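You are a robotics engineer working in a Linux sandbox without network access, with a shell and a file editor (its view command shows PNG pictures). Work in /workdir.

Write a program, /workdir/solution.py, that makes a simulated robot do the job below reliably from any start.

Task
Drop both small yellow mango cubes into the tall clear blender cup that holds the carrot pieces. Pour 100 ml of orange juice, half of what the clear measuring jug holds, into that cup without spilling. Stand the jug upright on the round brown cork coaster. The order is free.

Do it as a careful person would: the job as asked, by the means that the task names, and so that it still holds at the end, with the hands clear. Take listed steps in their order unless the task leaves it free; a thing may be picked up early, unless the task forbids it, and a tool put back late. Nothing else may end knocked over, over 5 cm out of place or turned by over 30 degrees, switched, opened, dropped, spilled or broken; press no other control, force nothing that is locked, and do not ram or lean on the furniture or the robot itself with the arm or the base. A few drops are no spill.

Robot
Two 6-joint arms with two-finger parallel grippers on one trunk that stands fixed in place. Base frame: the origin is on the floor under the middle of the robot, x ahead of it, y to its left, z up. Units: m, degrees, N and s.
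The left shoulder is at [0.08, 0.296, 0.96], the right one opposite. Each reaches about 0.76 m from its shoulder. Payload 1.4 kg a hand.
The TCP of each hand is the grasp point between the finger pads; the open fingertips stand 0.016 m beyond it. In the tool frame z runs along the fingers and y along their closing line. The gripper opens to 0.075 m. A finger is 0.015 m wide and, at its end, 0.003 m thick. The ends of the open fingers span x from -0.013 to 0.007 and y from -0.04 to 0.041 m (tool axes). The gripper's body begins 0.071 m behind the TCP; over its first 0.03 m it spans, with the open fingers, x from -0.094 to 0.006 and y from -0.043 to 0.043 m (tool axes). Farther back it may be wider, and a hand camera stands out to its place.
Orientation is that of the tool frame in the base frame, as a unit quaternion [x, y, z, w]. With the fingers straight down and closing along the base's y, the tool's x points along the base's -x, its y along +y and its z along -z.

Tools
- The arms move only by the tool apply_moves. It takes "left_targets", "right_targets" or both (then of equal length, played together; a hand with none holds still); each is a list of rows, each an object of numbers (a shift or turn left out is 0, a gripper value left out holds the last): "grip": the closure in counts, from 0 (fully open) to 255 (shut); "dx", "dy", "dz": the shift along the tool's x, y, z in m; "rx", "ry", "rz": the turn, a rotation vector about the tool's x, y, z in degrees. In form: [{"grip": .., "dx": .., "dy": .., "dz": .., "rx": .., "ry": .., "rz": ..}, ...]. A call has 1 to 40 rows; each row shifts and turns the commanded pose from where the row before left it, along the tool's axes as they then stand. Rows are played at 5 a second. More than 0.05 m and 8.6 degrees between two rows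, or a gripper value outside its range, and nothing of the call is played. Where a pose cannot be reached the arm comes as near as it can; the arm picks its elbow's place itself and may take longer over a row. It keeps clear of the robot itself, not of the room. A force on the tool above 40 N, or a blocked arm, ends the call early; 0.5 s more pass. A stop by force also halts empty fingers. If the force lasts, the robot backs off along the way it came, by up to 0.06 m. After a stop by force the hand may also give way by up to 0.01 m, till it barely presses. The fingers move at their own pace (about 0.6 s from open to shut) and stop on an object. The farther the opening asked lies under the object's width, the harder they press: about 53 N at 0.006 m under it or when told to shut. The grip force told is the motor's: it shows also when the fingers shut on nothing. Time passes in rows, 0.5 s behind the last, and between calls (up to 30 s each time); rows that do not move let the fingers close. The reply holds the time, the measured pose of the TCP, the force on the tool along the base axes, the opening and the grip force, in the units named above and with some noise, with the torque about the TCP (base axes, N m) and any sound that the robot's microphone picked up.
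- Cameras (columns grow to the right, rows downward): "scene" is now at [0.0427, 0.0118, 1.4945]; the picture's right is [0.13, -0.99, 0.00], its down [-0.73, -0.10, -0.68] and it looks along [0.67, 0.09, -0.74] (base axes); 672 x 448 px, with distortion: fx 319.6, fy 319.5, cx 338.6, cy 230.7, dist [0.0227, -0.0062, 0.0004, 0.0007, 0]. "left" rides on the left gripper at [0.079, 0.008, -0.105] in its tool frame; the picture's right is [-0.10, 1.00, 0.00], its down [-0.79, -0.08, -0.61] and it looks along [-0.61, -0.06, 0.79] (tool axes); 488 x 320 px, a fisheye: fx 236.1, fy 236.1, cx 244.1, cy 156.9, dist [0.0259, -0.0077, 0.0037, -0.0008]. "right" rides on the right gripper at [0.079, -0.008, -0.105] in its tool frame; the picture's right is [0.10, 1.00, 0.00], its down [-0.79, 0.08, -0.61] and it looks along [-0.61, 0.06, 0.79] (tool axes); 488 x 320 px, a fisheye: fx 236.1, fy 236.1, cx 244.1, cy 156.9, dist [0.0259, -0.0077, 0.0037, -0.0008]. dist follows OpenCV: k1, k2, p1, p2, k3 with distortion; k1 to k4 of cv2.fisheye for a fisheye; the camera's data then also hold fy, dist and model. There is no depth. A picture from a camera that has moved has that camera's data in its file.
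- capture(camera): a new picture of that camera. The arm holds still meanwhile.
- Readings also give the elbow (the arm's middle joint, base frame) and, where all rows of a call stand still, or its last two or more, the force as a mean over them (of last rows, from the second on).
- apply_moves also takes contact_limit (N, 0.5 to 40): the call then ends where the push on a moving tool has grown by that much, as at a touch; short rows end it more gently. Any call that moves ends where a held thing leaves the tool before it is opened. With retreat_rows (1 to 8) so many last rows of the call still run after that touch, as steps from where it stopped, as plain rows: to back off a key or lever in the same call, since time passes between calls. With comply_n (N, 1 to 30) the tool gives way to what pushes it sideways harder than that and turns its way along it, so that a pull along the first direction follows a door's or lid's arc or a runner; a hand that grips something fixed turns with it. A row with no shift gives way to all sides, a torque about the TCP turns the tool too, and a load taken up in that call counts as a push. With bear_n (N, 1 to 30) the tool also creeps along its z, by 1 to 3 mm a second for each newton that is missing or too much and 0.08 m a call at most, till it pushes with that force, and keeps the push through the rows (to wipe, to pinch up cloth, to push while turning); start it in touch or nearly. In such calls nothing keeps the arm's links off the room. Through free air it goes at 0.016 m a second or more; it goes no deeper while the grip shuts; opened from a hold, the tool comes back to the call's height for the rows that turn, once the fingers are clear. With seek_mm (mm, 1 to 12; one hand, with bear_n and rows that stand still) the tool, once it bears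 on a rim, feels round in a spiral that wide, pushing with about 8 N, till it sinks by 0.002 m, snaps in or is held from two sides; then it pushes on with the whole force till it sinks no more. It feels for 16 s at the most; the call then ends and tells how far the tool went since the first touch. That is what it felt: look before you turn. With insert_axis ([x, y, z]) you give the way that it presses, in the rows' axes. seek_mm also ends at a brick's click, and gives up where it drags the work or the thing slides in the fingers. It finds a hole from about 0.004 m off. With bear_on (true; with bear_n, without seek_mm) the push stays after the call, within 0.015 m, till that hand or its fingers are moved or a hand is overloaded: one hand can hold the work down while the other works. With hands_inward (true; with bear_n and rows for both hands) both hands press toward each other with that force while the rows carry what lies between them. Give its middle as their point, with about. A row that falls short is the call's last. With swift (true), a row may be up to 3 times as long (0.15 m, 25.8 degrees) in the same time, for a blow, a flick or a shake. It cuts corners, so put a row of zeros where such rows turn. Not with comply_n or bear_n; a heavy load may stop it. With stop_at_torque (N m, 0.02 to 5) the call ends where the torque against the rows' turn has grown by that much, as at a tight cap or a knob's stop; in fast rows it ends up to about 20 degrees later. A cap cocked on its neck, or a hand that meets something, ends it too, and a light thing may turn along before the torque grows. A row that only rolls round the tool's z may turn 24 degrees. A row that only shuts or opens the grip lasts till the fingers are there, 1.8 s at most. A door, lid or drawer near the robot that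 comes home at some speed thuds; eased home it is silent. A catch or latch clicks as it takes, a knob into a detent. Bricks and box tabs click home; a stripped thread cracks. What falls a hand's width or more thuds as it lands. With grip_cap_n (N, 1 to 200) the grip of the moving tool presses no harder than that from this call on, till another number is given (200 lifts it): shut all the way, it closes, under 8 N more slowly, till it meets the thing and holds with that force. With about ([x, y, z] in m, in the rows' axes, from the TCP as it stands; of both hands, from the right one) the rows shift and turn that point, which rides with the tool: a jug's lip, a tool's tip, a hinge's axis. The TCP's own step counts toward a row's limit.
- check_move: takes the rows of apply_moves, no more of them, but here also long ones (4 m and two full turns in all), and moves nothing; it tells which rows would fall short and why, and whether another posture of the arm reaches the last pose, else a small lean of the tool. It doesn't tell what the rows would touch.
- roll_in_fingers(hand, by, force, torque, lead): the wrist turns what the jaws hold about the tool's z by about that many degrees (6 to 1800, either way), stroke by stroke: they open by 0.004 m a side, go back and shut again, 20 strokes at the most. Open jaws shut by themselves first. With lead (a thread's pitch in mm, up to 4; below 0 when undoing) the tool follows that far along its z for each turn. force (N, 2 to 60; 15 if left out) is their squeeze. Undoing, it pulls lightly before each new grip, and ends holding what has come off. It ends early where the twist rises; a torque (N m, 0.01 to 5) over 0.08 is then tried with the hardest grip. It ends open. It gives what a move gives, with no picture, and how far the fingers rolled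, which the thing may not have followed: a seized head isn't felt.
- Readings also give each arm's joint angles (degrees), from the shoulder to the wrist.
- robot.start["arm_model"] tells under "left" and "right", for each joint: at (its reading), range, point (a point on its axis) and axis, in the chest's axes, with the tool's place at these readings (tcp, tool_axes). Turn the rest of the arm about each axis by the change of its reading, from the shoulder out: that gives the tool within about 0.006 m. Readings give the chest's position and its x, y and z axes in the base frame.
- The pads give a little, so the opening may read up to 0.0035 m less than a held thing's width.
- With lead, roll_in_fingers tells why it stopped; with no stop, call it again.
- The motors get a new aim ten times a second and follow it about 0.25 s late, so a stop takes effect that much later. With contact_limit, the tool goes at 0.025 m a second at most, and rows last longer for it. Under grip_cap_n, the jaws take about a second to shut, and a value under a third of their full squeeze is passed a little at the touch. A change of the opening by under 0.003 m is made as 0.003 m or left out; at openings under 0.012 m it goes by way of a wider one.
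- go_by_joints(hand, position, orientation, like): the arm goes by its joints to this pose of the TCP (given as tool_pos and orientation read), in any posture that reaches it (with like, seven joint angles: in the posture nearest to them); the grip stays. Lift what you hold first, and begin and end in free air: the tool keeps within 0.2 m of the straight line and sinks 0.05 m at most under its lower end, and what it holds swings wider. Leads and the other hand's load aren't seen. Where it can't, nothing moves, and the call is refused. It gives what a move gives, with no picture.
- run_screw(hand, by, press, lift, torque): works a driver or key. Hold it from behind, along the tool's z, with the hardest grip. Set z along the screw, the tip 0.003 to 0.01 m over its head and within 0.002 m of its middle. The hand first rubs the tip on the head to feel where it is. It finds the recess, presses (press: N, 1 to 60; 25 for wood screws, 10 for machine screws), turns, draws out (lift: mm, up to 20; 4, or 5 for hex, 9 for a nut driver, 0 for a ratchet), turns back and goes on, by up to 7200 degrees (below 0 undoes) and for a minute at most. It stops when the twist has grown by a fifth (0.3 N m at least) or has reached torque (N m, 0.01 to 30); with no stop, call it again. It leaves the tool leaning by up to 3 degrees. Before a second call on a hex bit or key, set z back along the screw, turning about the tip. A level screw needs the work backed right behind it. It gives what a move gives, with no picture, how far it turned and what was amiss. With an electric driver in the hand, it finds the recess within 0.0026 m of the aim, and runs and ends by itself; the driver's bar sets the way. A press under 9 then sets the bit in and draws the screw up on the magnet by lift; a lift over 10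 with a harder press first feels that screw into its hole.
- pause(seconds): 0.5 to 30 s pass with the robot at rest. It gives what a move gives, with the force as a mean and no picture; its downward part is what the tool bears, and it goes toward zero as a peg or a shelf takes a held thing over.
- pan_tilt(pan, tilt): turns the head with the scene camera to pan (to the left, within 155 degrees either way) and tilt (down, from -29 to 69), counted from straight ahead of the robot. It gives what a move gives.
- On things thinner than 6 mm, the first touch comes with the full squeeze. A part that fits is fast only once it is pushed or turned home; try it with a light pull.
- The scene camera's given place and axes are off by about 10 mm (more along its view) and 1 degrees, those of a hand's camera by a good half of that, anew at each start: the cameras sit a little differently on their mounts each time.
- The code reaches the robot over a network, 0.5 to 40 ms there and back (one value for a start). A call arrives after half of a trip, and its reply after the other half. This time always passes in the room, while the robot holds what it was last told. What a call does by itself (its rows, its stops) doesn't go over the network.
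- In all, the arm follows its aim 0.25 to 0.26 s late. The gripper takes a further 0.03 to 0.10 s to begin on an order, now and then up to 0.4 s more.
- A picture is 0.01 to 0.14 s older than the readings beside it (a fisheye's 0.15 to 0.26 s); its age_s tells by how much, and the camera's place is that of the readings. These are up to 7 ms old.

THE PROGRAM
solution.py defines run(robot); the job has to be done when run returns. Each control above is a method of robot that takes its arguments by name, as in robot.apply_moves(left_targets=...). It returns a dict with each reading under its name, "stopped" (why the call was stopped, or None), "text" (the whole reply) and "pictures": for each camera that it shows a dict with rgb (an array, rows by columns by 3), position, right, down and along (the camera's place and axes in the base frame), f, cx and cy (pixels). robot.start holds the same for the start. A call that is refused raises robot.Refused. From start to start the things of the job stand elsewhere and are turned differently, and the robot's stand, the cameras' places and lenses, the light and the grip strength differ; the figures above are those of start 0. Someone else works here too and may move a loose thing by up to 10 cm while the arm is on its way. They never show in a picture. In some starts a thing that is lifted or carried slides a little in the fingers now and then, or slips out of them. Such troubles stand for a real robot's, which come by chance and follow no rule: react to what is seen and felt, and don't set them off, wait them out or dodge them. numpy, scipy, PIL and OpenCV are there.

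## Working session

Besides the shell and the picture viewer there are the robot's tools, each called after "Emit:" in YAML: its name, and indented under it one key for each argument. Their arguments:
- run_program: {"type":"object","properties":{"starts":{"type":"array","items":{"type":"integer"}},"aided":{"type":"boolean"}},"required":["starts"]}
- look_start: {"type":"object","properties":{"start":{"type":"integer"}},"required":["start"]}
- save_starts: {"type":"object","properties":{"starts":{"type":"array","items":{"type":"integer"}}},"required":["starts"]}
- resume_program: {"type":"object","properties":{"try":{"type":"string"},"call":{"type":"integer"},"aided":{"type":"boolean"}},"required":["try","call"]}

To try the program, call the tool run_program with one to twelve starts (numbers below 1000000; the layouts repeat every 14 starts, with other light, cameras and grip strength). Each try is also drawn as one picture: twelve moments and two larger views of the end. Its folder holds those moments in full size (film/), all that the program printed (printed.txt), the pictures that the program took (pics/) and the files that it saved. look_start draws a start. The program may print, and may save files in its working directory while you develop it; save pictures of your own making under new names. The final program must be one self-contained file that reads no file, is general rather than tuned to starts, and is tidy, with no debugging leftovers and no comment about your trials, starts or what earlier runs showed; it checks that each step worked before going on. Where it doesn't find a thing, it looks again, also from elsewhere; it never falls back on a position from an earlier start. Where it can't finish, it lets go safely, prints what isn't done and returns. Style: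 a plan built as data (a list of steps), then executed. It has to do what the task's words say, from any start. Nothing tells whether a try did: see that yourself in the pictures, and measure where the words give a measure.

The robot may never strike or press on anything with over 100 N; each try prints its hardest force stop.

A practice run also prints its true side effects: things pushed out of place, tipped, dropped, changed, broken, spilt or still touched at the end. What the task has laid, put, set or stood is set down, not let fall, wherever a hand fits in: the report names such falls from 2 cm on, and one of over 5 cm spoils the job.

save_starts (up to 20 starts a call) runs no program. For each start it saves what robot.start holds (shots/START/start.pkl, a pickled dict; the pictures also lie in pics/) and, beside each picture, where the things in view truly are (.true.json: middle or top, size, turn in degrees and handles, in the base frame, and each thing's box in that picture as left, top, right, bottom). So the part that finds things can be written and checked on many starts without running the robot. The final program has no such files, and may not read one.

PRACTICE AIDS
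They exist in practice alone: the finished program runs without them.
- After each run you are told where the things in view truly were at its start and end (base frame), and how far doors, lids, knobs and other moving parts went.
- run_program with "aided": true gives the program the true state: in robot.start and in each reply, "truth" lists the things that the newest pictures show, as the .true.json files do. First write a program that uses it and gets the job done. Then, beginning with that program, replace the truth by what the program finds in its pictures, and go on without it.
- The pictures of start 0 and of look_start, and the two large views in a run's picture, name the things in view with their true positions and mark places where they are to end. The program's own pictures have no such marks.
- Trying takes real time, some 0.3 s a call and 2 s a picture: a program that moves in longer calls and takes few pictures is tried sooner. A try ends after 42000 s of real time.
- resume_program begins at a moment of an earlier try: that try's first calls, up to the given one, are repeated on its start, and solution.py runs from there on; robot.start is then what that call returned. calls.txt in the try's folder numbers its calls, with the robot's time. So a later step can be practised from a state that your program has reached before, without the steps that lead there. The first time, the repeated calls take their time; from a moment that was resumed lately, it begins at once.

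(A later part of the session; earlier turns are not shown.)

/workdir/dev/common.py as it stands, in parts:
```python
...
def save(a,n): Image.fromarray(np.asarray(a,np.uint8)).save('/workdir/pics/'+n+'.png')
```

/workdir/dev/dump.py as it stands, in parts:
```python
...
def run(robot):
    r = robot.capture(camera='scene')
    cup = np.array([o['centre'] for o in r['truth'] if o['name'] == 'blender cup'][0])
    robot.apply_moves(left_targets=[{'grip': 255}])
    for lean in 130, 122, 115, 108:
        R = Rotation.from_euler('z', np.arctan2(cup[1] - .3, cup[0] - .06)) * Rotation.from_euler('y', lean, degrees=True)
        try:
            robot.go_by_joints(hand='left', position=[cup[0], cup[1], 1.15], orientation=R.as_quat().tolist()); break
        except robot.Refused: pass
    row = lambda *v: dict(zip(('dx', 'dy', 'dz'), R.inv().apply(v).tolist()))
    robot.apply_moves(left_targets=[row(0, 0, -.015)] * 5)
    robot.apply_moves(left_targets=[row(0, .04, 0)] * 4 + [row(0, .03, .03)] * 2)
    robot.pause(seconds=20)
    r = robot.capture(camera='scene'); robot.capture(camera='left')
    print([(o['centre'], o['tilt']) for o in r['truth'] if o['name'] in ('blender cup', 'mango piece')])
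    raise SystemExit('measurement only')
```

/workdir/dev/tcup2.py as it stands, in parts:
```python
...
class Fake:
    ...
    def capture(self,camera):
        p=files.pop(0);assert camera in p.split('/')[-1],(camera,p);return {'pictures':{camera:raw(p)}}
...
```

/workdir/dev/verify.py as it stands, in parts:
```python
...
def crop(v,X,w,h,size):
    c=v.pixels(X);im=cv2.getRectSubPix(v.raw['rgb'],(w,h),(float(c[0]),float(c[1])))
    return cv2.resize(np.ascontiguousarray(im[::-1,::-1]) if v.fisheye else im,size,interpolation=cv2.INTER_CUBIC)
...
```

View /workdir/runs/072_start82/film.png

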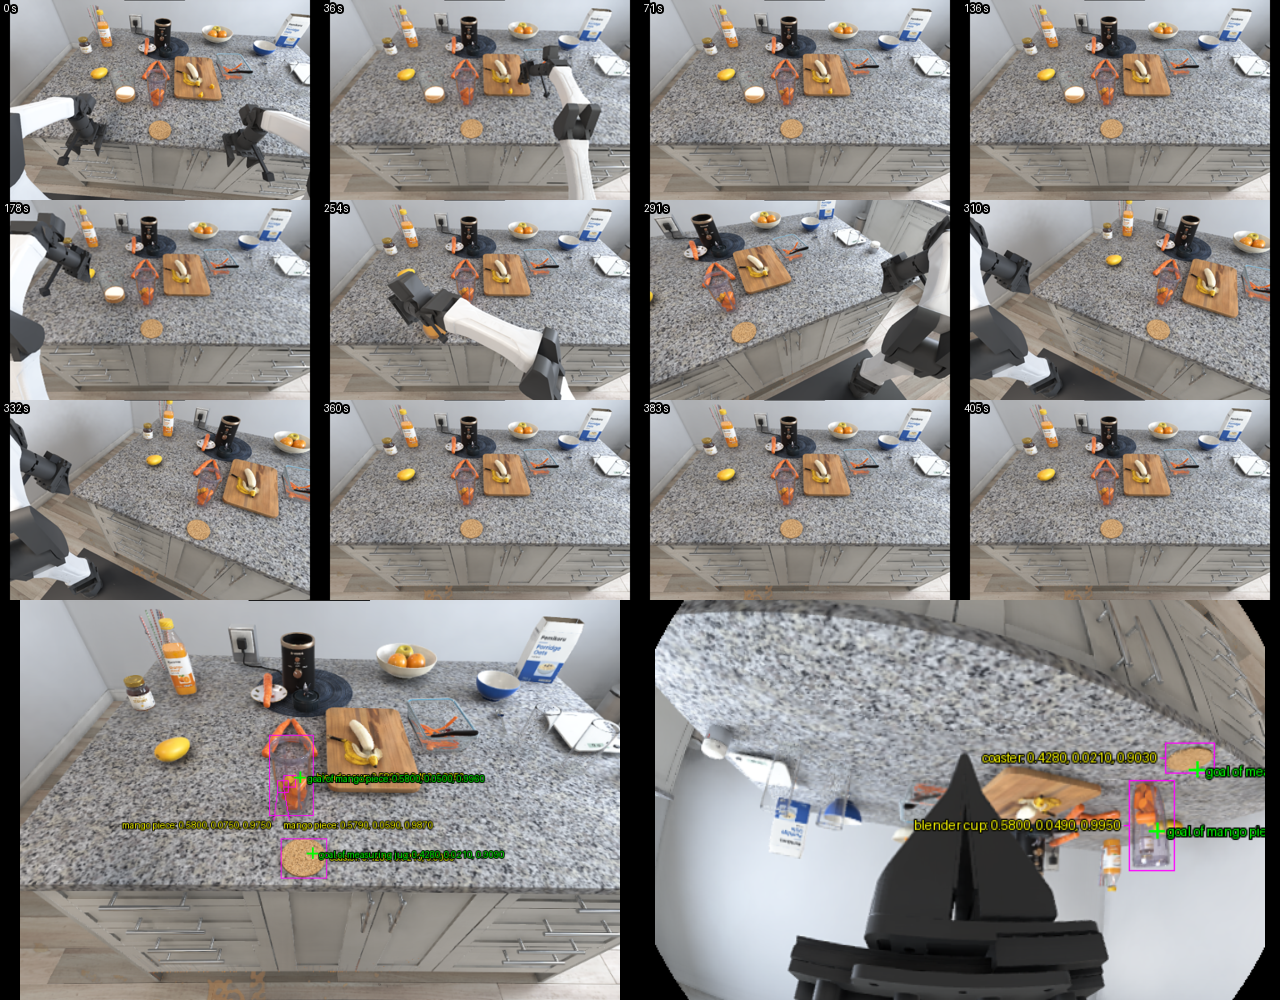

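```bash
cd /workdir; md5sum solution.py; cp solution.py dev/old/solution_final_f.py; awk '$2>150 && $2<300 {printf "%s %s %s | ", $1,$2,substr($4,1,4)}' runs/072_start82/calls.txt; echo; ls runs/072_start82/pics | grep png | awk -F_ '$1>110' | tr '\n' ' '; ls runs/072_start82/film
```

```text
ce8573faa86d7486fee9fa086e05bd23  solution.py
92 150.7 appl | 93 150.8 capt | 94 154.6 appl | 95 156.8 appl | 96 158.1 appl | 97 159.2 appl | 98 159.2 capt | 99 160.0 capt | 100 160.1 capt | 101 162.6 appl | 102 166.6 appl | 103 166.6 capt | 104 167.7 capt | 105 170.5 appl | 106 174.3 appl | 107 174.3 capt | 108 177.6 appl | 109 177.6 capt | 110 182.0 appl | 111 184.2 appl | 112 185.5 appl | 113 185.5 capt | 114 186.3 capt | 115 186.4 capt | 116 188.1 appl | 117 189.2 appl | 118 190.6 appl | 119 192.1 appl | 120 192.1 capt | 121 193.6 appl | 122 194.7 appl | 123 195.8 appl | 124 196.9 appl | 125 199.3 appl | 126 201.6 appl | 127 201.6 capt | 128 205.8 appl | 129 205.8 capt | 130 208.0 appl | 131 209.1 appl | 132 210.2 appl | 133 211.3 appl | 134 211.3 capt | 135 213.3 appl | 136 214.4 appl | 137 214.4 capt | 138 216.6 appl | 139 217.8 appl | 140 219.1 appl | 141 221.0 appl | 142 222.1 appl | 143 224.1 appl | 144 227.3 appl | 145 227.3 capt | 146 228.3 capt | 147 231.3 appl | 148 234.5 appl | 149 234.5 capt | 150 237.8 appl | 151 237.8 capt | 152 243.3 appl | 153 244.4 appl | 154 250.5 appl | 155 251.8 appl | 156 253.1 appl | 157 253.1 capt | 158 254.0 capt | 159 254.1 capt | 160 255.8 appl | 161 257.3 appl | 162 257.3 capt | 163 259.0 appl | 164 261.3 appl | 165 264.3 appl | 166 270.3 appl | 167 270.3 capt | 168 271.0 capt | 169 271.5 capt | 170 275.2 appl | 171 275.2 capt | 172 278.3 appl | 173 278.6 capt | 174 282.3 appl | 175 282.3 capt | 176 285.6 appl | 177 287.2 pan_ | 178 287.2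 capt | 179 289.0 pan_ | 180 290.7 pan_ | 181 290.7 capt | 182 292.6 pan_ | 183 293.1 capt | 184 294.1 capt | 185 295.1 capt | 186 298.4 appl | 187 298.5 capt | 
111_left.png 113_left.png 119_left.png 120_scene.png 121_right.png 124_scene.png 125_scene.png 128_left.png 131_left.png 135_left.png 136_scene.png 137_right.png 142_left.png 150_left.png 152_left.png 158_left.png 161_left.png 170_scene.png 171_scene.png 174_left.png 176_left.png 183_right.png 184_scene.png 185_left.png 188_right.png 194_scene.png 195_scene.png 196_left.png 198_left.png 200_right.png 202_right.png 206_scene.png 209_scene.png 211_scene.png 212_scene.png 213_left.png 215_left.png 217_right.png 219_right.png 223_scene.png 226_scene.png 228_scene.png 229_scene.png 230_left.png 232_left.png 234_right.png 236_right.png 239_scene.png 242_scene.png 244_scene.png 245_scene.png 246_left.png 248_left.png 250_right.png 252_right.png 255_scene.png 258_scene.png 260_scene.png 261_scene.png 262_left.png 264_left.png 266_right.png 268_right.png 271_scene.png 274_scene.png 276_scene.png 277_scene.png 278_left.png 280_left.png 282_right.png 284_right.png 287_scene.png 290_scene.png 00_0s.png
01_36s.png
02_71s.png
03_136s.png
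04_178s.png
05_254s.png
06_291s.png
07_310s.png
08_332s.png
09_360s.png
10_383s.png
11_405s.png
```

```bash
cd /workdir; python -c "
from PIL import Image
d='runs/072_start82/pics/'
ims=[Image.open(d+n+'.png').convert('RGB') for n in ['170_scene','184_scene','185_left','183_right','188_right','194_scene']]
S=Image.new('RGB',(3*488,2*320))
for i,m in enumerate(ims): S.paste(m.rotate(180) if m.size[0]==488 else m.crop((92,100,580,420)),((i%3)*488,(i//3)*320))
S.save('pics/z82.png')
"
cat > dev/peek.py <<'E'
def run(robot):
    s = robot.start
    print({k: s.get(k) for k in ('stopped', 'right_opening', 'right_finger_force', 'right_tool_pos', 'left_opening', 'left_tool_pos')})
    for c in 'scene', 'left', 'right':
        robot.capture(camera=c)
    raise SystemExit('test only')
E
sed -i 's/SystemExit/SystemError/' dev/peek.py; cp dev/peek.py solution.py
```

```text
(no output)
```

View /workdir/pics/z82.png

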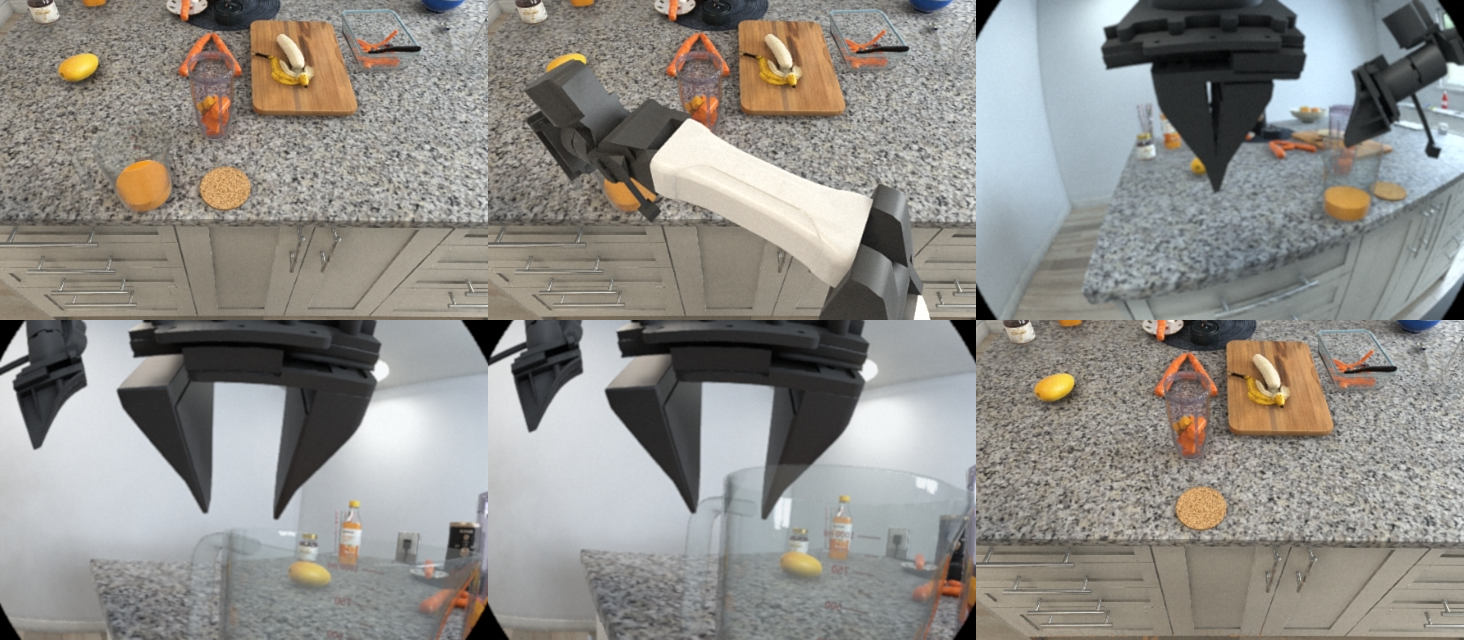

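Emit:
resume_program:
  try: "072_start82"
  call: 165

```text
start 82: the program crashed; ended at 264 s after 3 calls; force stops 0; side effects: jug tipped; spilled 200 ml or g; something was spilt; picture: runs/073_start82/film.png
truly, at the start (base frame, m): mango piece middle [0.644, -0.175, 0.933], turned 59.0 degrees; blender cup middle [0.58, 0.049, 0.995], turned -90.0 degrees; mango piece middle [0.717, -0.244, 0.932], turned 142.0 degrees; measuring jug middle [0.618, 0.231, 0.972], turned 108.0 degrees; coaster middle [0.428, 0.021, 0.903], turned 15.0 degrees; top island utensil unit drawer middle [0.602, 0.38, 0.78], slid to 0.0 (shut 0.0, open 0.475); carrot piece middle [0.571, 0.054, 0.938], turned -39.0 degrees; carrot piece middle [0.572, 0.049, 0.915], turned 5.0 degrees; carrot piece middle [0.573, 0.043, 0.961], turned -5.0 degrees; carrot piece middle [0.594, 0.053, 0.914], turned 5.0 degrees; right island crockery cupboard door middle [0.404, -0.319, 0.511], turned to 0.0 degrees (shut 0.0, open 108.0); carrot piece middle [0.598, 0.06, 0.964], turned 22.0 degrees; carrot piece middle [0.573, 0.036, 0.985], turned 64.0 degrees; second island utensil unit drawer middle [0.602, 0.38, 0.636], slid to 0.0 (shut 0.0, open 0.475); carrot piece middle [0.592, 0.034, 0.941], turned 12.0 degrees
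truly, at the end (base frame, m): mango piece middle [0.579, 0.059, 0.987], turned 76.0 degrees; blender cup middle [0.58, 0.049, 0.995], turned -90.0 degrees; mango piece middle [0.58, 0.075, 0.975], turned 115.0 degrees; measuring jug middle [0.41, 0.173, 0.977], turned 135.0 degrees; coaster middle [0.428, 0.021, 0.903], turned 15.0 degrees; carrot piece middle [0.573, 0.036, 0.985], turned 64.0 degrees; carrot piece middle [0.573, 0.043, 0.961], turned -5.0 degrees; carrot piece middle [0.598, 0.06, 0.964], turned 22.0 degrees; top island utensil unit drawer middle [0.602, 0.38, 0.78], slid to 0.0 (shut 0.0, open 0.475)
truly, parts that move: top island utensil unit drawer slides from 0 (shut) to 475 (open) mm: 0 at the start, 0 to 0 on the way, 0 at the end; right island crockery cupboard door turns from 0 (shut) to 108 (open) degrees: 0 at the start, 0 to 0 on the way, 0 at the end; second island utensil unit drawer slides from 0 (shut) to 475 (open) mm: 0 at the start, 0 to 0 on the way, 0 at the end; peeler swivel turns from -30 (shut) to 30 (open) degrees: 18.7 at the start, 18.7 to 18.7 on the way, 18.7 at the end
{'stopped': 'stopped in row 9 (right hand): the held thing left the tool; the commanded pose is now the measured one', 'right_opening': 0.0, 'right_finger_force': 45.3, 'right_tool_pos': [0.376, 0.2312, 1.115], 'left_opening': 0.0, 'left_tool_pos': [0.2393, 0.4812, 1.1104]}
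Traceback (most recent call last):
  File "solution.py", line 6, in run
    raise SystemError('test only')
SystemError: test only
```

```bash
cd /workdir/dev; cat parts/*.py > ../solution.py; md5sum ../solution.py; wc -l parts/*.py; cat stale.py; ls runs ../runs 2>/dev/null | tail -20
```

```text
ce8573faa86d7486fee9fa086e05bd23  ../solution.py
  171 parts/10_head.py
  214 parts/20_view.py
  267 parts/30_find.py
  238 parts/40_arm.py
  680 parts/50_job.py
   41 parts/60_plan.py
 1611 total


# ---- practice only: remembered places go stale once each, as if the thing had been moved since it was seen
_dice = np.random.default_rng()
def _off(job, place, name, r):
    for _ in range(200):
        d = _dice.uniform(.015, .1) * toward(_dice.uniform(0, 360))[:2]
        p = place[:2] + d
        others = [(job.cup, .045, 'cup'), (job.juice[:2] if not job.holder() else None, .11, 'jug'), (job.coaster, .05, 'coaster')]
        if .38 < p[0] < .7 and all(q is None or n == name or norm(p - q) > s + r for q, s, n in others) and \
                (name == 'cube' or name == 'cup' and p[0] < .59 or job.clutter[cell(at(p, 0))] > .05):
            print(f"[{job.reading['clock']:.0f} s] stale {name} by {(d * 1e3).round()}")
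            return d
    return np.zeros(2)
_count = {}
def _nth(name):
    _count[name] = _count.get(name, 0) + 1
    return _count[name]
_pick, _inspect, _lift, _away = Job.pick_cube, Job.inspect_jug, Job.lift_jug, Job.put_jug_away
def pick_cube(job, cube, eye):
    n = _nth('pick')
    _pick(job, cube + at(_off(job, cube, 'cube', .03), 0) if n == 1 else cube, eye)
    if _nth('picked') == 2:
        job.cup = job.cup + _off(job, job.cup, 'cup', .045)
def inspect_jug(job):
    _inspect(job)
    if _nth('inspect') == 1:
        job.juice[:2] += _off(job, job.juice, 'jug', .06)
_take = Job.take_jug
def take_jug(job, pour):
    arm = _take(job, pour)
    if pour and _nth('take') == 1:
        job.cup = job.cup + _off(job, job.cup, 'cup', .045)
    return arm
def put_jug_away(job):
    if _nth('away') == 1:
        job.coaster = job.coaster + _off(job, job.coaster, 'coaster', .05)
    _away(job)
Job.pick_cube, Job.inspect_jug, Job.take_jug, Job.put_jug_away = pick_cube, inspect_jug, take_jug, put_jug_away
_run = run
def run(robot):
    _run(robot)
    raise SystemError('test only')
069_start43
069_start46
069_start73
070_start43
070_start46
070_start48
070_start52
070_start63
071_start79
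071_start80
071_start81
071_start82
071_start83
071_start84
071_start85
072_start79
072_start81
072_start82
072_start85
073_start82
```

```bash
cd /workdir/dev; cat parts/50_job.py
```

```text
# ---------------------------------------------------------------- ways to hold and tip the jug

def rim_grasp(azimuth, side):
    """The tool's pose in the jug's frame, pinching the wall so far round from the handle (side 1: jug on the right)."""
    return pose(spin(toward(azimuth + 90), 2.2) @ aim(azimuth - 82 * side, 30), .0575 * toward(azimuth) + .133 * UP)


def tipped_jug(cup, way, tilt):
    """The jug's pose, tipped toward a heading; its lip comes over the cup as its wall clears the cup's rim."""
    R = spin(toward(way + 90), tilt) @ spin(UP, way + 180)
    back, high = (np.interp(tilt, [0, 30, 50, 68], v) for v in ([.08, .054, .027, .022], [.02, .036, .023, .009]))
    return pose(R, at(cup, TABLE + CUP_H + high) - back * toward(way) - R @ LIP)


def standing(place, yaw, z=TABLE):
    return pose(spin(UP, yaw), at(place, z))


def tilt_of(jug):
    return np.degrees(np.arccos(min(jug[2, 2], 1)))


def weight(ml):
    """The weight of the jug with this much juice, in full jugs."""
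    return .38 + .62 * ml / 200


def brim_tilt(ml):
    """The tilt at which this much juice just reaches the lip."""
    return 71.4 - (ml - 100) / ML_PER_DEGREE


GRASPS = [(azimuth * way, side) for azimuth in (27, 36, 45, 65, 85, 105, 125) for way in (1, -1) for side in (1, -1)]
TILTS = 0, 15, 30, 42, 54, 66, 78
ML_PER_DEGREE = 11.8
HOVER = .027 * UP


# ---------------------------------------------------------------- the job

class Job:
    def __init__(self, robot):
        self.robot, self.reading = robot, robot.start
        self.arms = [Arm(self, 'left'), Arm(self, 'right')]
        self.map = self.counter = self.clutter = None
        self.cup = self.cup_view = self.coaster = self.juice = self.handle = None
        self.floor = np.full(GRID.shape[:2], TABLE)
        self.foot = TABLE       # the height that the jug stands at
        self.dropped = 0        # cubes let go over the cup
        self.slipped = False    # whether a cube has left the fingers by itself
        self.tried = []         # places at which a cube was sought
        self.regrips = 0        # holds on the jug that were given up as too shallow
        self.full = None        # ml seen in the jug before the pour
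        self.poured = 0.        # ml
        self.way = None         # the heading that the jug is tipped toward, while it is

    def other(self, arm):
        return self.arms[arm is self.arms[0]]

    def holder(self):
        return next((arm for arm in self.arms if arm.jug is not None), None)

    def held_ml(self):
        return juice_ml(self.juice[2])

    def clearance(self, middles, radii, with_jug=True, with_counter=True):
        """The least gap from each set of balls to the counter, the trunk, the cup and the standing jug."""
        posts = [((0, 0), .11, 1.6)]
        if self.cup is not None:
            r = np.interp(middles[..., 2] + radii - TABLE, [0, .06, .15, .17], [.028, .041, .043, CUP_R + .002])
            posts.append((self.cup, r, TABLE + CUP_H))
        if with_jug and self.juice is not None and self.holder() is None:
            place, top = self.juice[:2], self.foot + JUG_H
            if self.handle is None:
                posts.append((place, .108, top))
            else:
                posts += [(place + out * toward(self.handle)[:2], r, top)
                          for out, r in ((0, .061), (.085, .025), (-.05, .02))]
        least = np.where(with_counter & (middles[..., 0] > .2), middles[..., 2] - self.floor[cell(middles)], 1)
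        for place, r, top in posts:
            out, over = norm(middles[..., :2] - place, axis=-1) - r, middles[..., 2] - top
            least = np.minimum(least, np.where((out > 0) & (over > 0), np.hypot(out, over), np.maximum(out, over)))
        return (least - radii).min(-1)

    # ------------------------------------------------------------ looking

    def calibrate(self):
        """Draw both arms back, make the map, and find where the cameras and hands truly are."""
        shots = []
        for arm in self.arms:
            y, views = arm.goal[1, 3], [arm.snap()]
            arm.follow([pose(aim(0, 78), [min(arm.goal[0, 3], .27), y, 1.04]),
                        pose(aim(-15 * arm.sign, 62), [.25, .33 * arm.sign, 1.09])])
            views.append(arm.snap())
            arm.follow([arm.home])
            views.append(arm.snap())
            arm.mount = find_mount(views, arm.told_mount, float(arm.sense('opening')))
            shots += [(arm, view) for view in views]
        self.robot.pan_tilt(pan=0, tilt=48)
        self.map = Map(View(self.robot.capture(camera='scene')['pictures']['scene']))
        shots = [(arm, view) for arm, view in shots if arm.place(view)]
        if len({arm.side for arm, _ in shots}) < 2:
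            raise Trouble("a hand camera's pictures don't match the counter")
        self.map.level([view for _, view in shots])
        for arm, view in shots:
            arm.learn(view)
            arm.goal = arm.where()
        flat = np.concatenate([hit(self.map.view.T, view.ties[1]) for _, view in shots])
        hull = cv2.convexHull(np.stack(cell(flat)[::-1], -1).astype(np.int32))
        self.counter = cv2.fillConvexPoly(np.zeros(GRID.shape[:2], np.uint8), hull, 1) > 0

    def calibrated(self):
        return self.counter is not None

    def overview(self):
        view = View(self.robot.capture(camera='scene')['pictures']['scene'])
        view.T = view.told @ inv(self.map.view.told) @ self.map.view.T
        if norm(gap(view.told, self.map.view.told)) > .002:
            self.map.locate(view)
        return view

    def viewpoints(self):
        """Pictures of the counter: from the head, and then, for as long as more are asked for, from elsewhere."""
        yield self.overview()
        for arm in self.arms:
            if arm.jug is None:
                yield arm.look()
                with suppress(Trouble):
                    arm.travel(pose(aim(-25 * arm.sign, 52), [.34, .26 * arm.sign, 1.14]))
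                    view = arm.look()
                    arm.travel(arm.home)
                    yield view
        for pan in 25, -25:
            self.robot.pan_tilt(pan=pan, tilt=50)
            view = self.overview()
            self.robot.pan_tilt(pan=0, tilt=48)
            yield view

    def seek(self, name, finder, first=None):
        """What the finder finds, and in which view."""
        for view in itertools.chain([first] if first else [], self.viewpoints()):
            found = finder(view)
            if found is not None:
                return found, view
        raise Missing(f'{name} is not to be seen')

    def park(self, but=None):
        for arm in self.arms:
            if arm is not but and arm.jug is None and not arm.is_home():
                arm.travel(arm.home)

    def parked(self):
        return all(arm.is_home() for arm in self.arms)

    def survey(self):
        """With the hands drawn back, find the cup, the jug, the coaster, and what else lies about."""
        self.park()
        view = self.overview()
        if not self.cup_is_unmoved([view]):
            self.cup, self.cup_view = self.seek('the blender cup', find_cup, view)
        juice, juice_view = self.seek('the jug', lambda v: find_discs(v, self.juice)[0], view)
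        coaster = find_discs(view)[1]
        if coaster is not None and norm(coaster - juice[:2]) > .03:
            self.coaster = coaster
        elif self.coaster is not None and norm(self.coaster - juice[:2]) > .1:
            self.coaster = None
        on_coaster = self.coaster is not None and norm(self.coaster - juice[:2]) < .045
        self.foot = TABLE + COASTER_H * on_coaster
        eye = juice_view.T[:3, 3]
        juice[:2] += (eye - juice)[:2] * (self.foot - TABLE) / (eye[2] - TABLE)
        if self.juice is None or norm(juice[:2] - self.juice[:2]) > .01:
            self.handle = None
        self.juice = juice
        things = ndimage.binary_opening(view.plan(np.abs(view.warm)) > .25, np.ones((5, 5)))
        things &= norm(GRID[..., :2] - 1.03 * juice[:2], axis=-1) > .085
        if self.coaster is not None:
            things &= norm(GRID[..., :2] - self.coaster, axis=-1) > .063
        self.clutter = CELL * ndimage.distance_transform_edt(~things)
        self.floor = np.where(self.clutter < .055, TABLE + .05, TABLE)
        return view

    def check_coaster(self):
        """Bring the coaster's place up to date, though the jug may hide part of it; True if it has hardly moved."""
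        known = self.coaster

        def coaster_in(view):
            if known is not None:
                place, seen = fit_coaster([view], known, (3, 2.5))
                if seen > .3 and norm(place - known) < .005:
                    return known
            return find_discs(view)[1]

        self.coaster = self.seek('the coaster', coaster_in)[0]
        return known is not None and norm(self.coaster - known) < .005

    def cup_is_unmoved(self, views):
        """Whether any of these pictures shows the cup where it was; its place is refined by those that do."""
        if self.cup is None:
            return False
        fits = [fit_cup([view], self.cup, (8, 4, 2.5) if view.fisheye else (3, 2.5)) for view in views]
        good = [view for view, (place, seen) in zip(views, fits) if seen > .25 and norm(place - self.cup) < .012]
        if good:
            self.cup = fit_cup([self.cup_view] + good, self.cup)[0]
        return bool(good)

    # ------------------------------------------------------------ the mango cubes

    def is_other_fruit(self, place):
        """Whether the map's picture shows something yellow at this place, though both cubes were elsewhere."""
        first = self.map.view
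        around = first.pixels(np.r_[ring(.01, 0), ring(.025, 0)] + place)
        elsewhere = max(self.dropped, sum(norm(place - p) > .03 for p in find_cubes(first)))
        return elsewhere >= 2 and sample(mango_coloured(first).astype(np.float32), around).mean() > .05

    def tries_at(self, place):
        return sum(norm(place - p) < .004 for p in self.tried)

    def loose_cubes(self, view):
        """The cubes that a picture shows outside the cup and the juice, the least tried first."""
        hulls = [cv2.convexHull(view.pixels(X).astype(np.float32))
                 for X in (CUP_POINTS + at(self.cup, TABLE), standing_juice(self.juice, self.foot))]
        cubes = [p for p in find_cubes(view)
                 if all(cv2.pointPolygonTest(hull, view.pixels(p).tolist(), False) < 0 for hull in hulls)
                 and not (view.fisheye and self.is_other_fruit(p))]
        patience = 3 if self.dropped < 2 or self.slipped else 1
        return [p for p in sorted(cubes, key=self.tries_at) if self.tries_at(p) < patience]

    def over_cup(self, arm, high):
        """The steepest tool pose that an arm can hold this high over the cup's mouth, or None."""
        heading = bearing(self.cup - arm.kin.base[:2])
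        for pitch, off in itertools.product(range(45, -15, -5), (0, 20, -20)):
            low, top = (pose(aim(heading + off, pitch), at(self.cup, TABLE + CUP_H + z)) for z in (.025, .055))
            if arm.room([low, top]).min() > ROOM and arm.clearance(top) > .02:
                return shifted(low, (high - .025) * UP)
        return None

    def cube_grasp(self, block, arms, aligned=True):
        """The arm and tool pose that pinch a piece most steeply, most clearly and most squarely on its faces."""
        middle, options = block[:3, 3], []
        tip = at(middle, max(put(block, BLOCK)[:, 2].min() - ROUNDING, TABLE) + .005)
        headings, pitches = np.array(list(itertools.product(range(-100, 101, 5), range(32, 63, 2)))).T
        tools = np.array([pose(R, tip + at(.002 * R[:, 2], 0) - R @ TIP) for R in map(aim, headings, pitches)])
        askew = np.degrees(np.arccos(np.minimum(np.abs(tools[:, :3, 1] @ block[:3, :3]), 1)))
        askew = (askew * [1.5, 1, 1] + [14, 0, 8]).min(1)       # the ends of the ridge hold better than its slopes
        for arm in arms:
            if self.over_cup(arm, .03) is None:
                continue
            room, (middles, radii) = arm.room(tools), arm.balls(tools, hand=SLIM_HAND)
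            camera = middles[:, len(SLIM_HAND) - 1]
            over = camera[:, 2] - np.where(self.clutter[cell(camera)] > .022, TABLE, BOARD) - .024
            clear = self.clearance(middles, radii, with_counter=False)
            merit = .6 * pitches + 1000 * np.minimum(over, .015) + np.minimum(room, 12)
            merit += np.interp(clear, [-.003, .008, .02, .04], [-90, -35, -15, 0])
            merit -= .1 * np.abs(headings - bearing(middle - arm.kin.base)) + aligned * (.5 * askew + .04 * askew ** 2)
            merit[(room < ROOM) | (clear < -.003) | (over < 0)] = -np.inf
            if np.isfinite(merit.max()):
                options.append((merit.max(), arm, tools[merit.argmax()]))
        if not options:
            raise Trouble('a mango cube lies out of reach')
        return max(options, key=lambda option: option[0])[1:]

    def pick_cube(self, cube, eye):
        """Take the cube that was seen from eye at about this place; each new try first looks from higher up."""
        tries = self.tries_at(cube)
        self.tried.append(cube)
        arm, grasp = self.cube_grasp(pose(np.eye(3), cube), self.arms, aligned=False)
        arm.grip(PINCH)
        arm.travel(arm.stand_off(grasp, .045, .085 + .025 * tries))
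        planes = sight_cube(arm.look(), cube, .04)
        block = None if planes is None else fit_block(planes, eye, cube)
        if block is None:
            raise Trouble('the mango cube is not where it seemed to be')
        arm, grasp = self.cube_grasp(block, self.arms)
        self.park(but=arm)
        arm.grip(PINCH)
        arm.travel(arm.stand_off(grasp, .01, .045))
        arm.settle(arm.stand_off(grasp, .003, .022), .004)
        more = sight_cube(arm.look(), block[:3, 3], .01)
        if more is None and not tries:
            raise Trouble('the mango cube does not show before the fingers')
        closer = None if more is None else fit_block(np.r_[planes, more], eye, cube)
        if closer is not None:      # glare on a face can spoil the outline
            grasp = shifted(grasp, closer[:3, 3] - block[:3, 3])
        arm.settle(grasp)
        arm.pinch()
        arm.follow([arm.stand_off(grasp, .005, .03), arm.stand_off(grasp, .015, .05)], .012)
        if not arm.pinches():
            raise Trouble('the fingers did not get the mango cube')
        arm.cube = grasp

    def drop_cube(self):
        view = self.survey()
        if all(arm.cube is None for arm in self.arms):
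            cube, view = self.seek('a mango cube', lambda v: next(iter(self.loose_cubes(v)), None), view)
            self.pick_cube(cube, view.T[:3, 3])
        arm = next(arm for arm in self.arms if arm.cube is not None)
        above = self.over_cup(arm, .055)
        if above is None:
            self.put_cube_back(arm)
            raise Trouble(f"the blender cup is out of the {arm.side} arm's reach")
< truncated lines 301-367 >
..., their_radii = arm.balls(jugs @ grasp, inv(grasp))
        for i in np.argsort(-merit):
            if merit[i] > least and balls_apart(theirs, their_radii, *helper.balls(tools[i])).min() > .04:
                return merit[i], tools[i]
        return -1, None

    def pour_way(self, arm, grasp, least=0.):
        """The best heading to tip the jug toward: its ease, the heading, and the watching hand's pose."""
        ways = np.arange(-180, 180, 6)
        jugs = np.array([[tipped_jug(self.cup, way, tilt) for tilt in TILTS] for way in ways])
        ease = np.minimum((arm.room(jugs @ grasp).min(1) - ROOM - 4) / 15, 1)
        ease[self.clearance(*arm.balls(jugs @ grasp), with_jug=False).min(1) < .02 * (1 + least)] = -1
        best = least, None, None
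        for i in np.flatnonzero(ease > least):
            merit, watch = self.watch_pose(arm, grasp, ways[i], least)
            if min(merit, ease[i]) > best[0]:
                best = min(merit, ease[i]), ways[i], watch
        return best

    def plan_lifts(self, pour, held=None):
        """The fewest and easiest lifts that get the juice poured (if asked) and the jug onto the coaster.

        Returns the first of them: the arm, its grasp, whether it pours, and the poses that it may leave the jug in.
        """
        holds = [(arm, rim_grasp(*g), abs(g[0]) < 50) for arm in self.arms for g in GRASPS]
        if held:
            holds.append((held, inv(held.jug), False))
        spare, last = self.spare_stands(), self.free_stands([self.coaster], TABLE + COASTER_H)

        def price(ease):
            return np.where(ease > 0, .8 * (1 - ease) ** 2, np.inf)

        def prices(jugs):
            return np.array([price(self.ease(arm, grasp, jugs)) for arm, grasp, _ in holds])

        via = prices(spare) + 2 * np.maximum(.19 - norm(spare[:, :2, 3] - self.cup, axis=1), 0)
        leave, stands = np.c_[via, prices(last)], np.r_[spare, last]
        tipping = np.array([price(np.array(self.pour_way(arm, grasp)[0])) if pour and fit else np.inf
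                            for arm, grasp, fit in holds])
        after = np.r_[np.full(len(spare), np.inf), np.zeros(len(last))]     # the cost from each stand on, once poured
        before = np.full(len(stands), np.inf)
        for _ in range(3):
            emptied = (leave + after).min(1)
            filled = np.minimum((leave + before).min(1), tipping + emptied)
            after[:len(spare)] = (1 + via + emptied[:, None]).min(0)
            before[:len(spare)] = (1 + via + filled[:, None]).min(0)
        total = filled if pour else emptied
        if not held:
            total = total + prices([standing(self.juice, self.handle, self.foot)])[:, 0]
        i = len(holds) - 1 if held else total.argmin()
        if not np.isfinite(total[i]):
            raise Trouble('the jug cannot be brought to where it is needed')
        pours = pour and tipping[i] + emptied[i] <= filled[i]
        cost = leave[i] + (before if pour and not pours else after)
        cost += .3 * norm(stands[:, :2, 3] - self.juice[:2], axis=1)
        cost += .001 * np.degrees(np.abs(holds[i][0].kin.solve(stands @ holds[i][1])[0][:, 4]))
        return holds[i][0], holds[i][1], pours, stands[cost.argmin()]

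    # ------------------------------------------------------------ handling the jug

    def inspect_jug(self):
        """Look at the standing jug from nearby, till its place and the way its handle points are sure."""
        arms = sorted(self.arms, key=lambda a: norm(self.juice[:2] - a.kin.base[:2]))
        views = [self.overview()]
        for arm, back, round_by in itertools.product(arms, (.11, .03), (25, -25, 0, 50, -50)):
            heading = bearing(self.juice - arm.kin.base) + round_by
            poses = np.array([pose(aim(heading, pitch), at(self.juice, z) - (back + more) * toward(heading))
                              for z in (1.09, 1.12) for more in (0, .04) for pitch in (58, 52, 46, 40)])
            poses = poses[(arm.room(poses) > ROOM) & (self.clearance(*arm.balls(poses)) > CLEAR)]
            if not len(poses):
                continue
            self.park(but=arm)
            arm.shut()
            arm.travel(poses[0])
            views.append(arm.look())
            juice, seen = fit_juice(views, self.juice, self.foot)
            if seen < .4 or fit_juice(views[-1:], juice, self.foot, [2.5])[1] < .25:
                raise Trouble('the jug is no longer where it was')
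            handle, lead = find_handle(views, juice, self.foot)
            if len(views) > 2 and lead > .18:
                self.juice, self.handle = juice, handle
                return
        raise Trouble("the jug's handle is not to be made out")

    def see_held_jug(self, arm):
        """Bring the jug's pose in the fingers up to date; returns how far its foot has moved in them."""
        if arm.sense('opening') < .002:
            raise Trouble('the jug has left the fingers')
        view = arm.look()
        tool = view.T @ inv(arm.mount)
        jug, score = find_rim(view, tool @ arm.jug, tool[:3, 3], HELD)
        if score < .7:
            slid, its_score = find_rim(view, tool @ arm.jug, tool[:3, 3], 2.5 * HELD, .012)
            if its_score > max(score + .35, .8):
                jug, score = slid, its_score
        if score < .35:
            raise Unclear('the jug is not to be made out in the fingers')
        before, arm.jug = arm.jug, inv(tool) @ jug
        return norm(gap(arm.jug, before)[:3])

    def jug_is_unmoved(self, views, if_hidden):
        for view in views:
            juice, seen = fit_juice([view], self.juice, self.foot, (4, 2.5))
            if seen > .3 and norm(juice - self.juice) < .007:
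                return True
        return if_hidden and all(find_discs(view)[0] is None for view in views)

    def lift_jug(self, arm, grasp):
        jug = standing(self.juice, self.handle, self.foot)
        self.park(but=arm)
        arm.grip(.036)
        arm.travel(shifted(jug @ grasp, .05 * UP))
        arm.settle(shifted(jug @ grasp, .036 * UP), .004)
        found, score = find_rim(arm.look(), jug, put(jug, grasp[:3, 3]), STANDING)
        rim_is_there = score > .7 and norm(gap(found, jug)[:3]) < .008
        if not self.jug_is_unmoved([self.overview(), self.other(arm).look()], rim_is_there):
            raise Trouble('the jug is no longer where it was')
        arm.settle(shifted(jug @ grasp, .03 * UP), .003)
        arm.settle(shifted(jug @ grasp, .008 * UP), .003)
        arm.look()
        arm.settle(jug @ grasp)
        if not .002 < arm.grip(0, 25) < .012:
            raise Trouble("the fingers did not get the jug's wall")
        arm.jug, arm.load = inv(arm.where()) @ jug, weight(self.held_ml())
        arm.follow([shifted(arm.goal, HOVER)], .01)
        self.see_held_jug(arm)

    def stand_jug(self, arm, stand):
        """Set down the jug that hangs over a stand, as it was last seen to sit in the fingers, and let go."""
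        with suppress(Unclear):
            self.see_held_jug(arm)
        for _ in range(3):
            arm.settle(shifted(stand, .014 * UP) @ inv(arm.jug))
            with suppress(Unclear):
                if self.see_held_jug(arm) < .005:
                    break
        arm.settle(shifted(stand, .005 * UP) @ inv(arm.jug))
        down = shifted(stand, -.001 * UP) @ inv(arm.jug)
        with suppress(Trouble):
            arm.follow([down], .003)
        arm.load, arm.trim = 0., np.zeros(6)
        with suppress(Trouble):
            arm.follow([down], .006, 1.5)
        arm.grip(.036)
        arm.jug = None
        self.foot, self.handle, self.juice = stand[2, 3], bearing(stand[:3, 0]), at(stand[:3, 3], self.juice[2])
        arm.follow([shifted(down, .05 * UP)], .012)

    def take_jug(self, pour):
        """Pick the jug up by a hold that serves for pouring, or for reaching the coaster; restand it as need be."""
        if self.holder():
            self.regroup()
        for _ in range(4):
            self.survey()
            if self.coaster is None:
                self.check_coaster()
            self.inspect_jug()
            arm, grasp, pours, stand = self.plan_lifts(pour)
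            self.lift_jug(arm, grasp)
            if pours or not pour:
                return arm
            arm.carry(shifted(stand, HOVER))
            self.stand_jug(arm, stand)
        raise Trouble('no hold on the jug serves')

    def put_jug_away(self):
        """Take the jug to the coaster, or to a place on the counter from which the next lift gets it there."""
        arm = self.holder() or self.take_jug(False)
        for _ in range(3):
            stand = self.plan_lifts(False, arm)[3]
            arm.carry(shifted(stand, HOVER))
            if stand[2, 3] == TABLE or self.check_coaster():
                return self.stand_jug(arm, stand)
        raise Trouble('the coaster keeps moving')

    def jug_is_on_coaster(self):
        if self.holder():
            return False
        self.survey()
        return self.coaster is not None and norm(self.juice[:2] - self.coaster) < .016

    # ------------------------------------------------------------ pouring

    def tip(self, arm, tilt, turn, rest=0):
        """Tip the jug to a tilt, by turn degrees a row: onward in steered stages, back raised against its sag."""
        start = tilt_of(arm.goal @ arm.jug)
        tilts = np.linspace(start, tilt, int(abs(tilt - start) / 5) + 2)[1:]
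        poses = [tipped_jug(self.cup, self.way, t) @ inv(arm.jug) for t in tilts]
        if tilt < start:
            return arm.follow([shifted(T, .012 * UP) for T in poses], .012, turn, rest)
        for T in poses:
            arm.follow([T], .012, turn, rest * (T is poses[-1]))
            arm.steer(.6)

    def read_juice(self, arm, ml):
        """Measure the juice with the other hand's camera; returns how far the jug is off its place, None if unseen."""
        ml, off, seen = measure_juice(self.other(arm).look(), arm.where() @ arm.jug, ml)
        if seen < .5 or norm(off) > .015:
            return None
        self.juice[2], arm.load = juice_level(ml), weight(ml)
        return off

    def poise(self, arm):
        """Hold the jug tipped over the cup, just short of pouring, and measure what it holds."""
        for _ in range(3):
            tilt = brim_tilt(self.held_ml()) - 8
            self.tip(arm, tilt, 2, 2)
            self.see_held_jug(arm)
            off = self.read_juice(arm, self.held_ml())
            if off is not None:
                arm.bias[6:9] += off
                self.tip(arm, tilt + 3, 1, 6)
                if self.read_juice(arm, self.held_ml()) is not None:
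                    return
        raise Trouble('the juice in the tipped jug is not to be made out')

    def check_hold(self, arm):
        """A jug that hangs by the fingertips may swing as it pours, so ask for a new hold, a few times at most."""
        if self.regrips < 3 and (inv(arm.jug)[2, 3] > JUG_H - .005 or arm.sense('opening') < .0054):
            self.regrips += 1
            raise Trouble('the jug has slid down to the fingertips')

    def bring_jug_to_cup(self):
        arm = self.take_jug(True)
        helper = self.other(arm)
        _, way, watch = self.pour_way(arm, inv(arm.jug), -.3)
        if way is None:
            raise Trouble('the jug cannot be tipped over the cup from this hold')
        upright = tipped_jug(self.cup, way, 0)
        low = pose(upright[:3, :3], at(upright[:3, 3], TABLE) + HOVER - .01 * toward(way)) @ inv(arm.jug)
        if arm.room(low) > ROOM and arm.clearance(low, arm.jug) > .02:
            arm.travel(low)
            self.see_held_jug(arm)
        self.check_hold(arm)
        arm.carry(upright)
        helper.shut()
        helper.travel(watch)
        self.way = way
        for tilt in 4, 35:
            self.tip(arm, tilt, 2.5)
            self.see_held_jug(arm)
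            self.check_hold(arm)
            if not (self.cup_is_unmoved([helper.look()]) or self.cup_is_unmoved([self.overview()])):
                raise Trouble('the blender cup has moved')
        return arm

    def gone_ml(self):
        """What has left the jug; the camera's measure is scaled a little by its having held twice the dose."""
        return (self.full - self.held_ml()) * np.clip(2 * POUR_ML / self.full, .93, 1.07)

    def pour(self):
        """Tip the jug on by ever smaller steps, till the juice in it has gone down by the dose."""
        arm = self.bring_jug_to_cup()
        self.poise(arm)
        self.check_hold(arm)
        self.full = self.full or self.held_ml()
        self.poured = self.gone_ml()
        tilt = brim_tilt(self.full - POUR_ML) - 2.5
        while not self.juice_is_poured():
            if tilt > TILTS[-1]:
                raise Trouble('the juice does not run as it should')
            self.tip(arm, tilt, .5, 8)
            off = self.read_juice(arm, self.held_ml() - .4 * (POUR_ML - self.gone_ml()))
            gone, sure = self.gone_ml(), off is not None and norm(off) < .008
            if gone > POUR_ML - 5 or not sure:
                self.poise(arm)
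                self.poured = (gone + self.gone_ml()) / 2 if sure else self.gone_ml()
            tilt += np.clip(.45 * (POUR_ML - self.gone_ml()) / ML_PER_DEGREE, .3, 1.6)
        self.right_jug(arm)
        self.park()

    def right_jug(self, arm):
        if self.way is not None:
            self.tip(arm, 0, 3)
            self.way = None

    def juice_is_poured(self):
        return self.poured > POUR_ML - 8

    # ------------------------------------------------------------ after trouble

    def regroup(self):
        """Stand a held jug on the nearest free part of the counter, and get both hands clear."""
        for arm in self.arms:
            if arm.cube is not None and not arm.pinches():
                arm.cube, self.slipped = None, True
                self.dropped += int(norm(arm.where()[:2, 3] - self.cup) < CUP_R)
            if arm.sense('opening') < .002:
                arm.jug, arm.load = None, 0.
            if arm.jug is None and arm.cube is None and arm.clearance(arm.where()) < CLEAR:
                with suppress(Trouble):
                    arm.grip(max(arm.sense('opening'), .036))
                    arm.follow([arm.stand_off(arm.goal, 0, .05)], .012)
        arm = self.holder()
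        if arm:
            self.right_jug(arm)
            with suppress(Trouble):
                self.park()
            stands = self.spare_stands()
            away = norm((stands - arm.where() @ arm.jug)[:, :2, 3], axis=1)
            stand = stands[(np.minimum(self.ease(arm, inv(arm.jug), stands), .6) - away).argmax()]
            arm.carry(shifted(stand, HOVER))
            self.stand_jug(arm, stand)
        self.way = None
        self.park()

    def let_go(self):
        self.regroup()
        for arm in self.arms:
            if arm.cube is not None:
                self.put_cube_back(arm)
        self.park()
```

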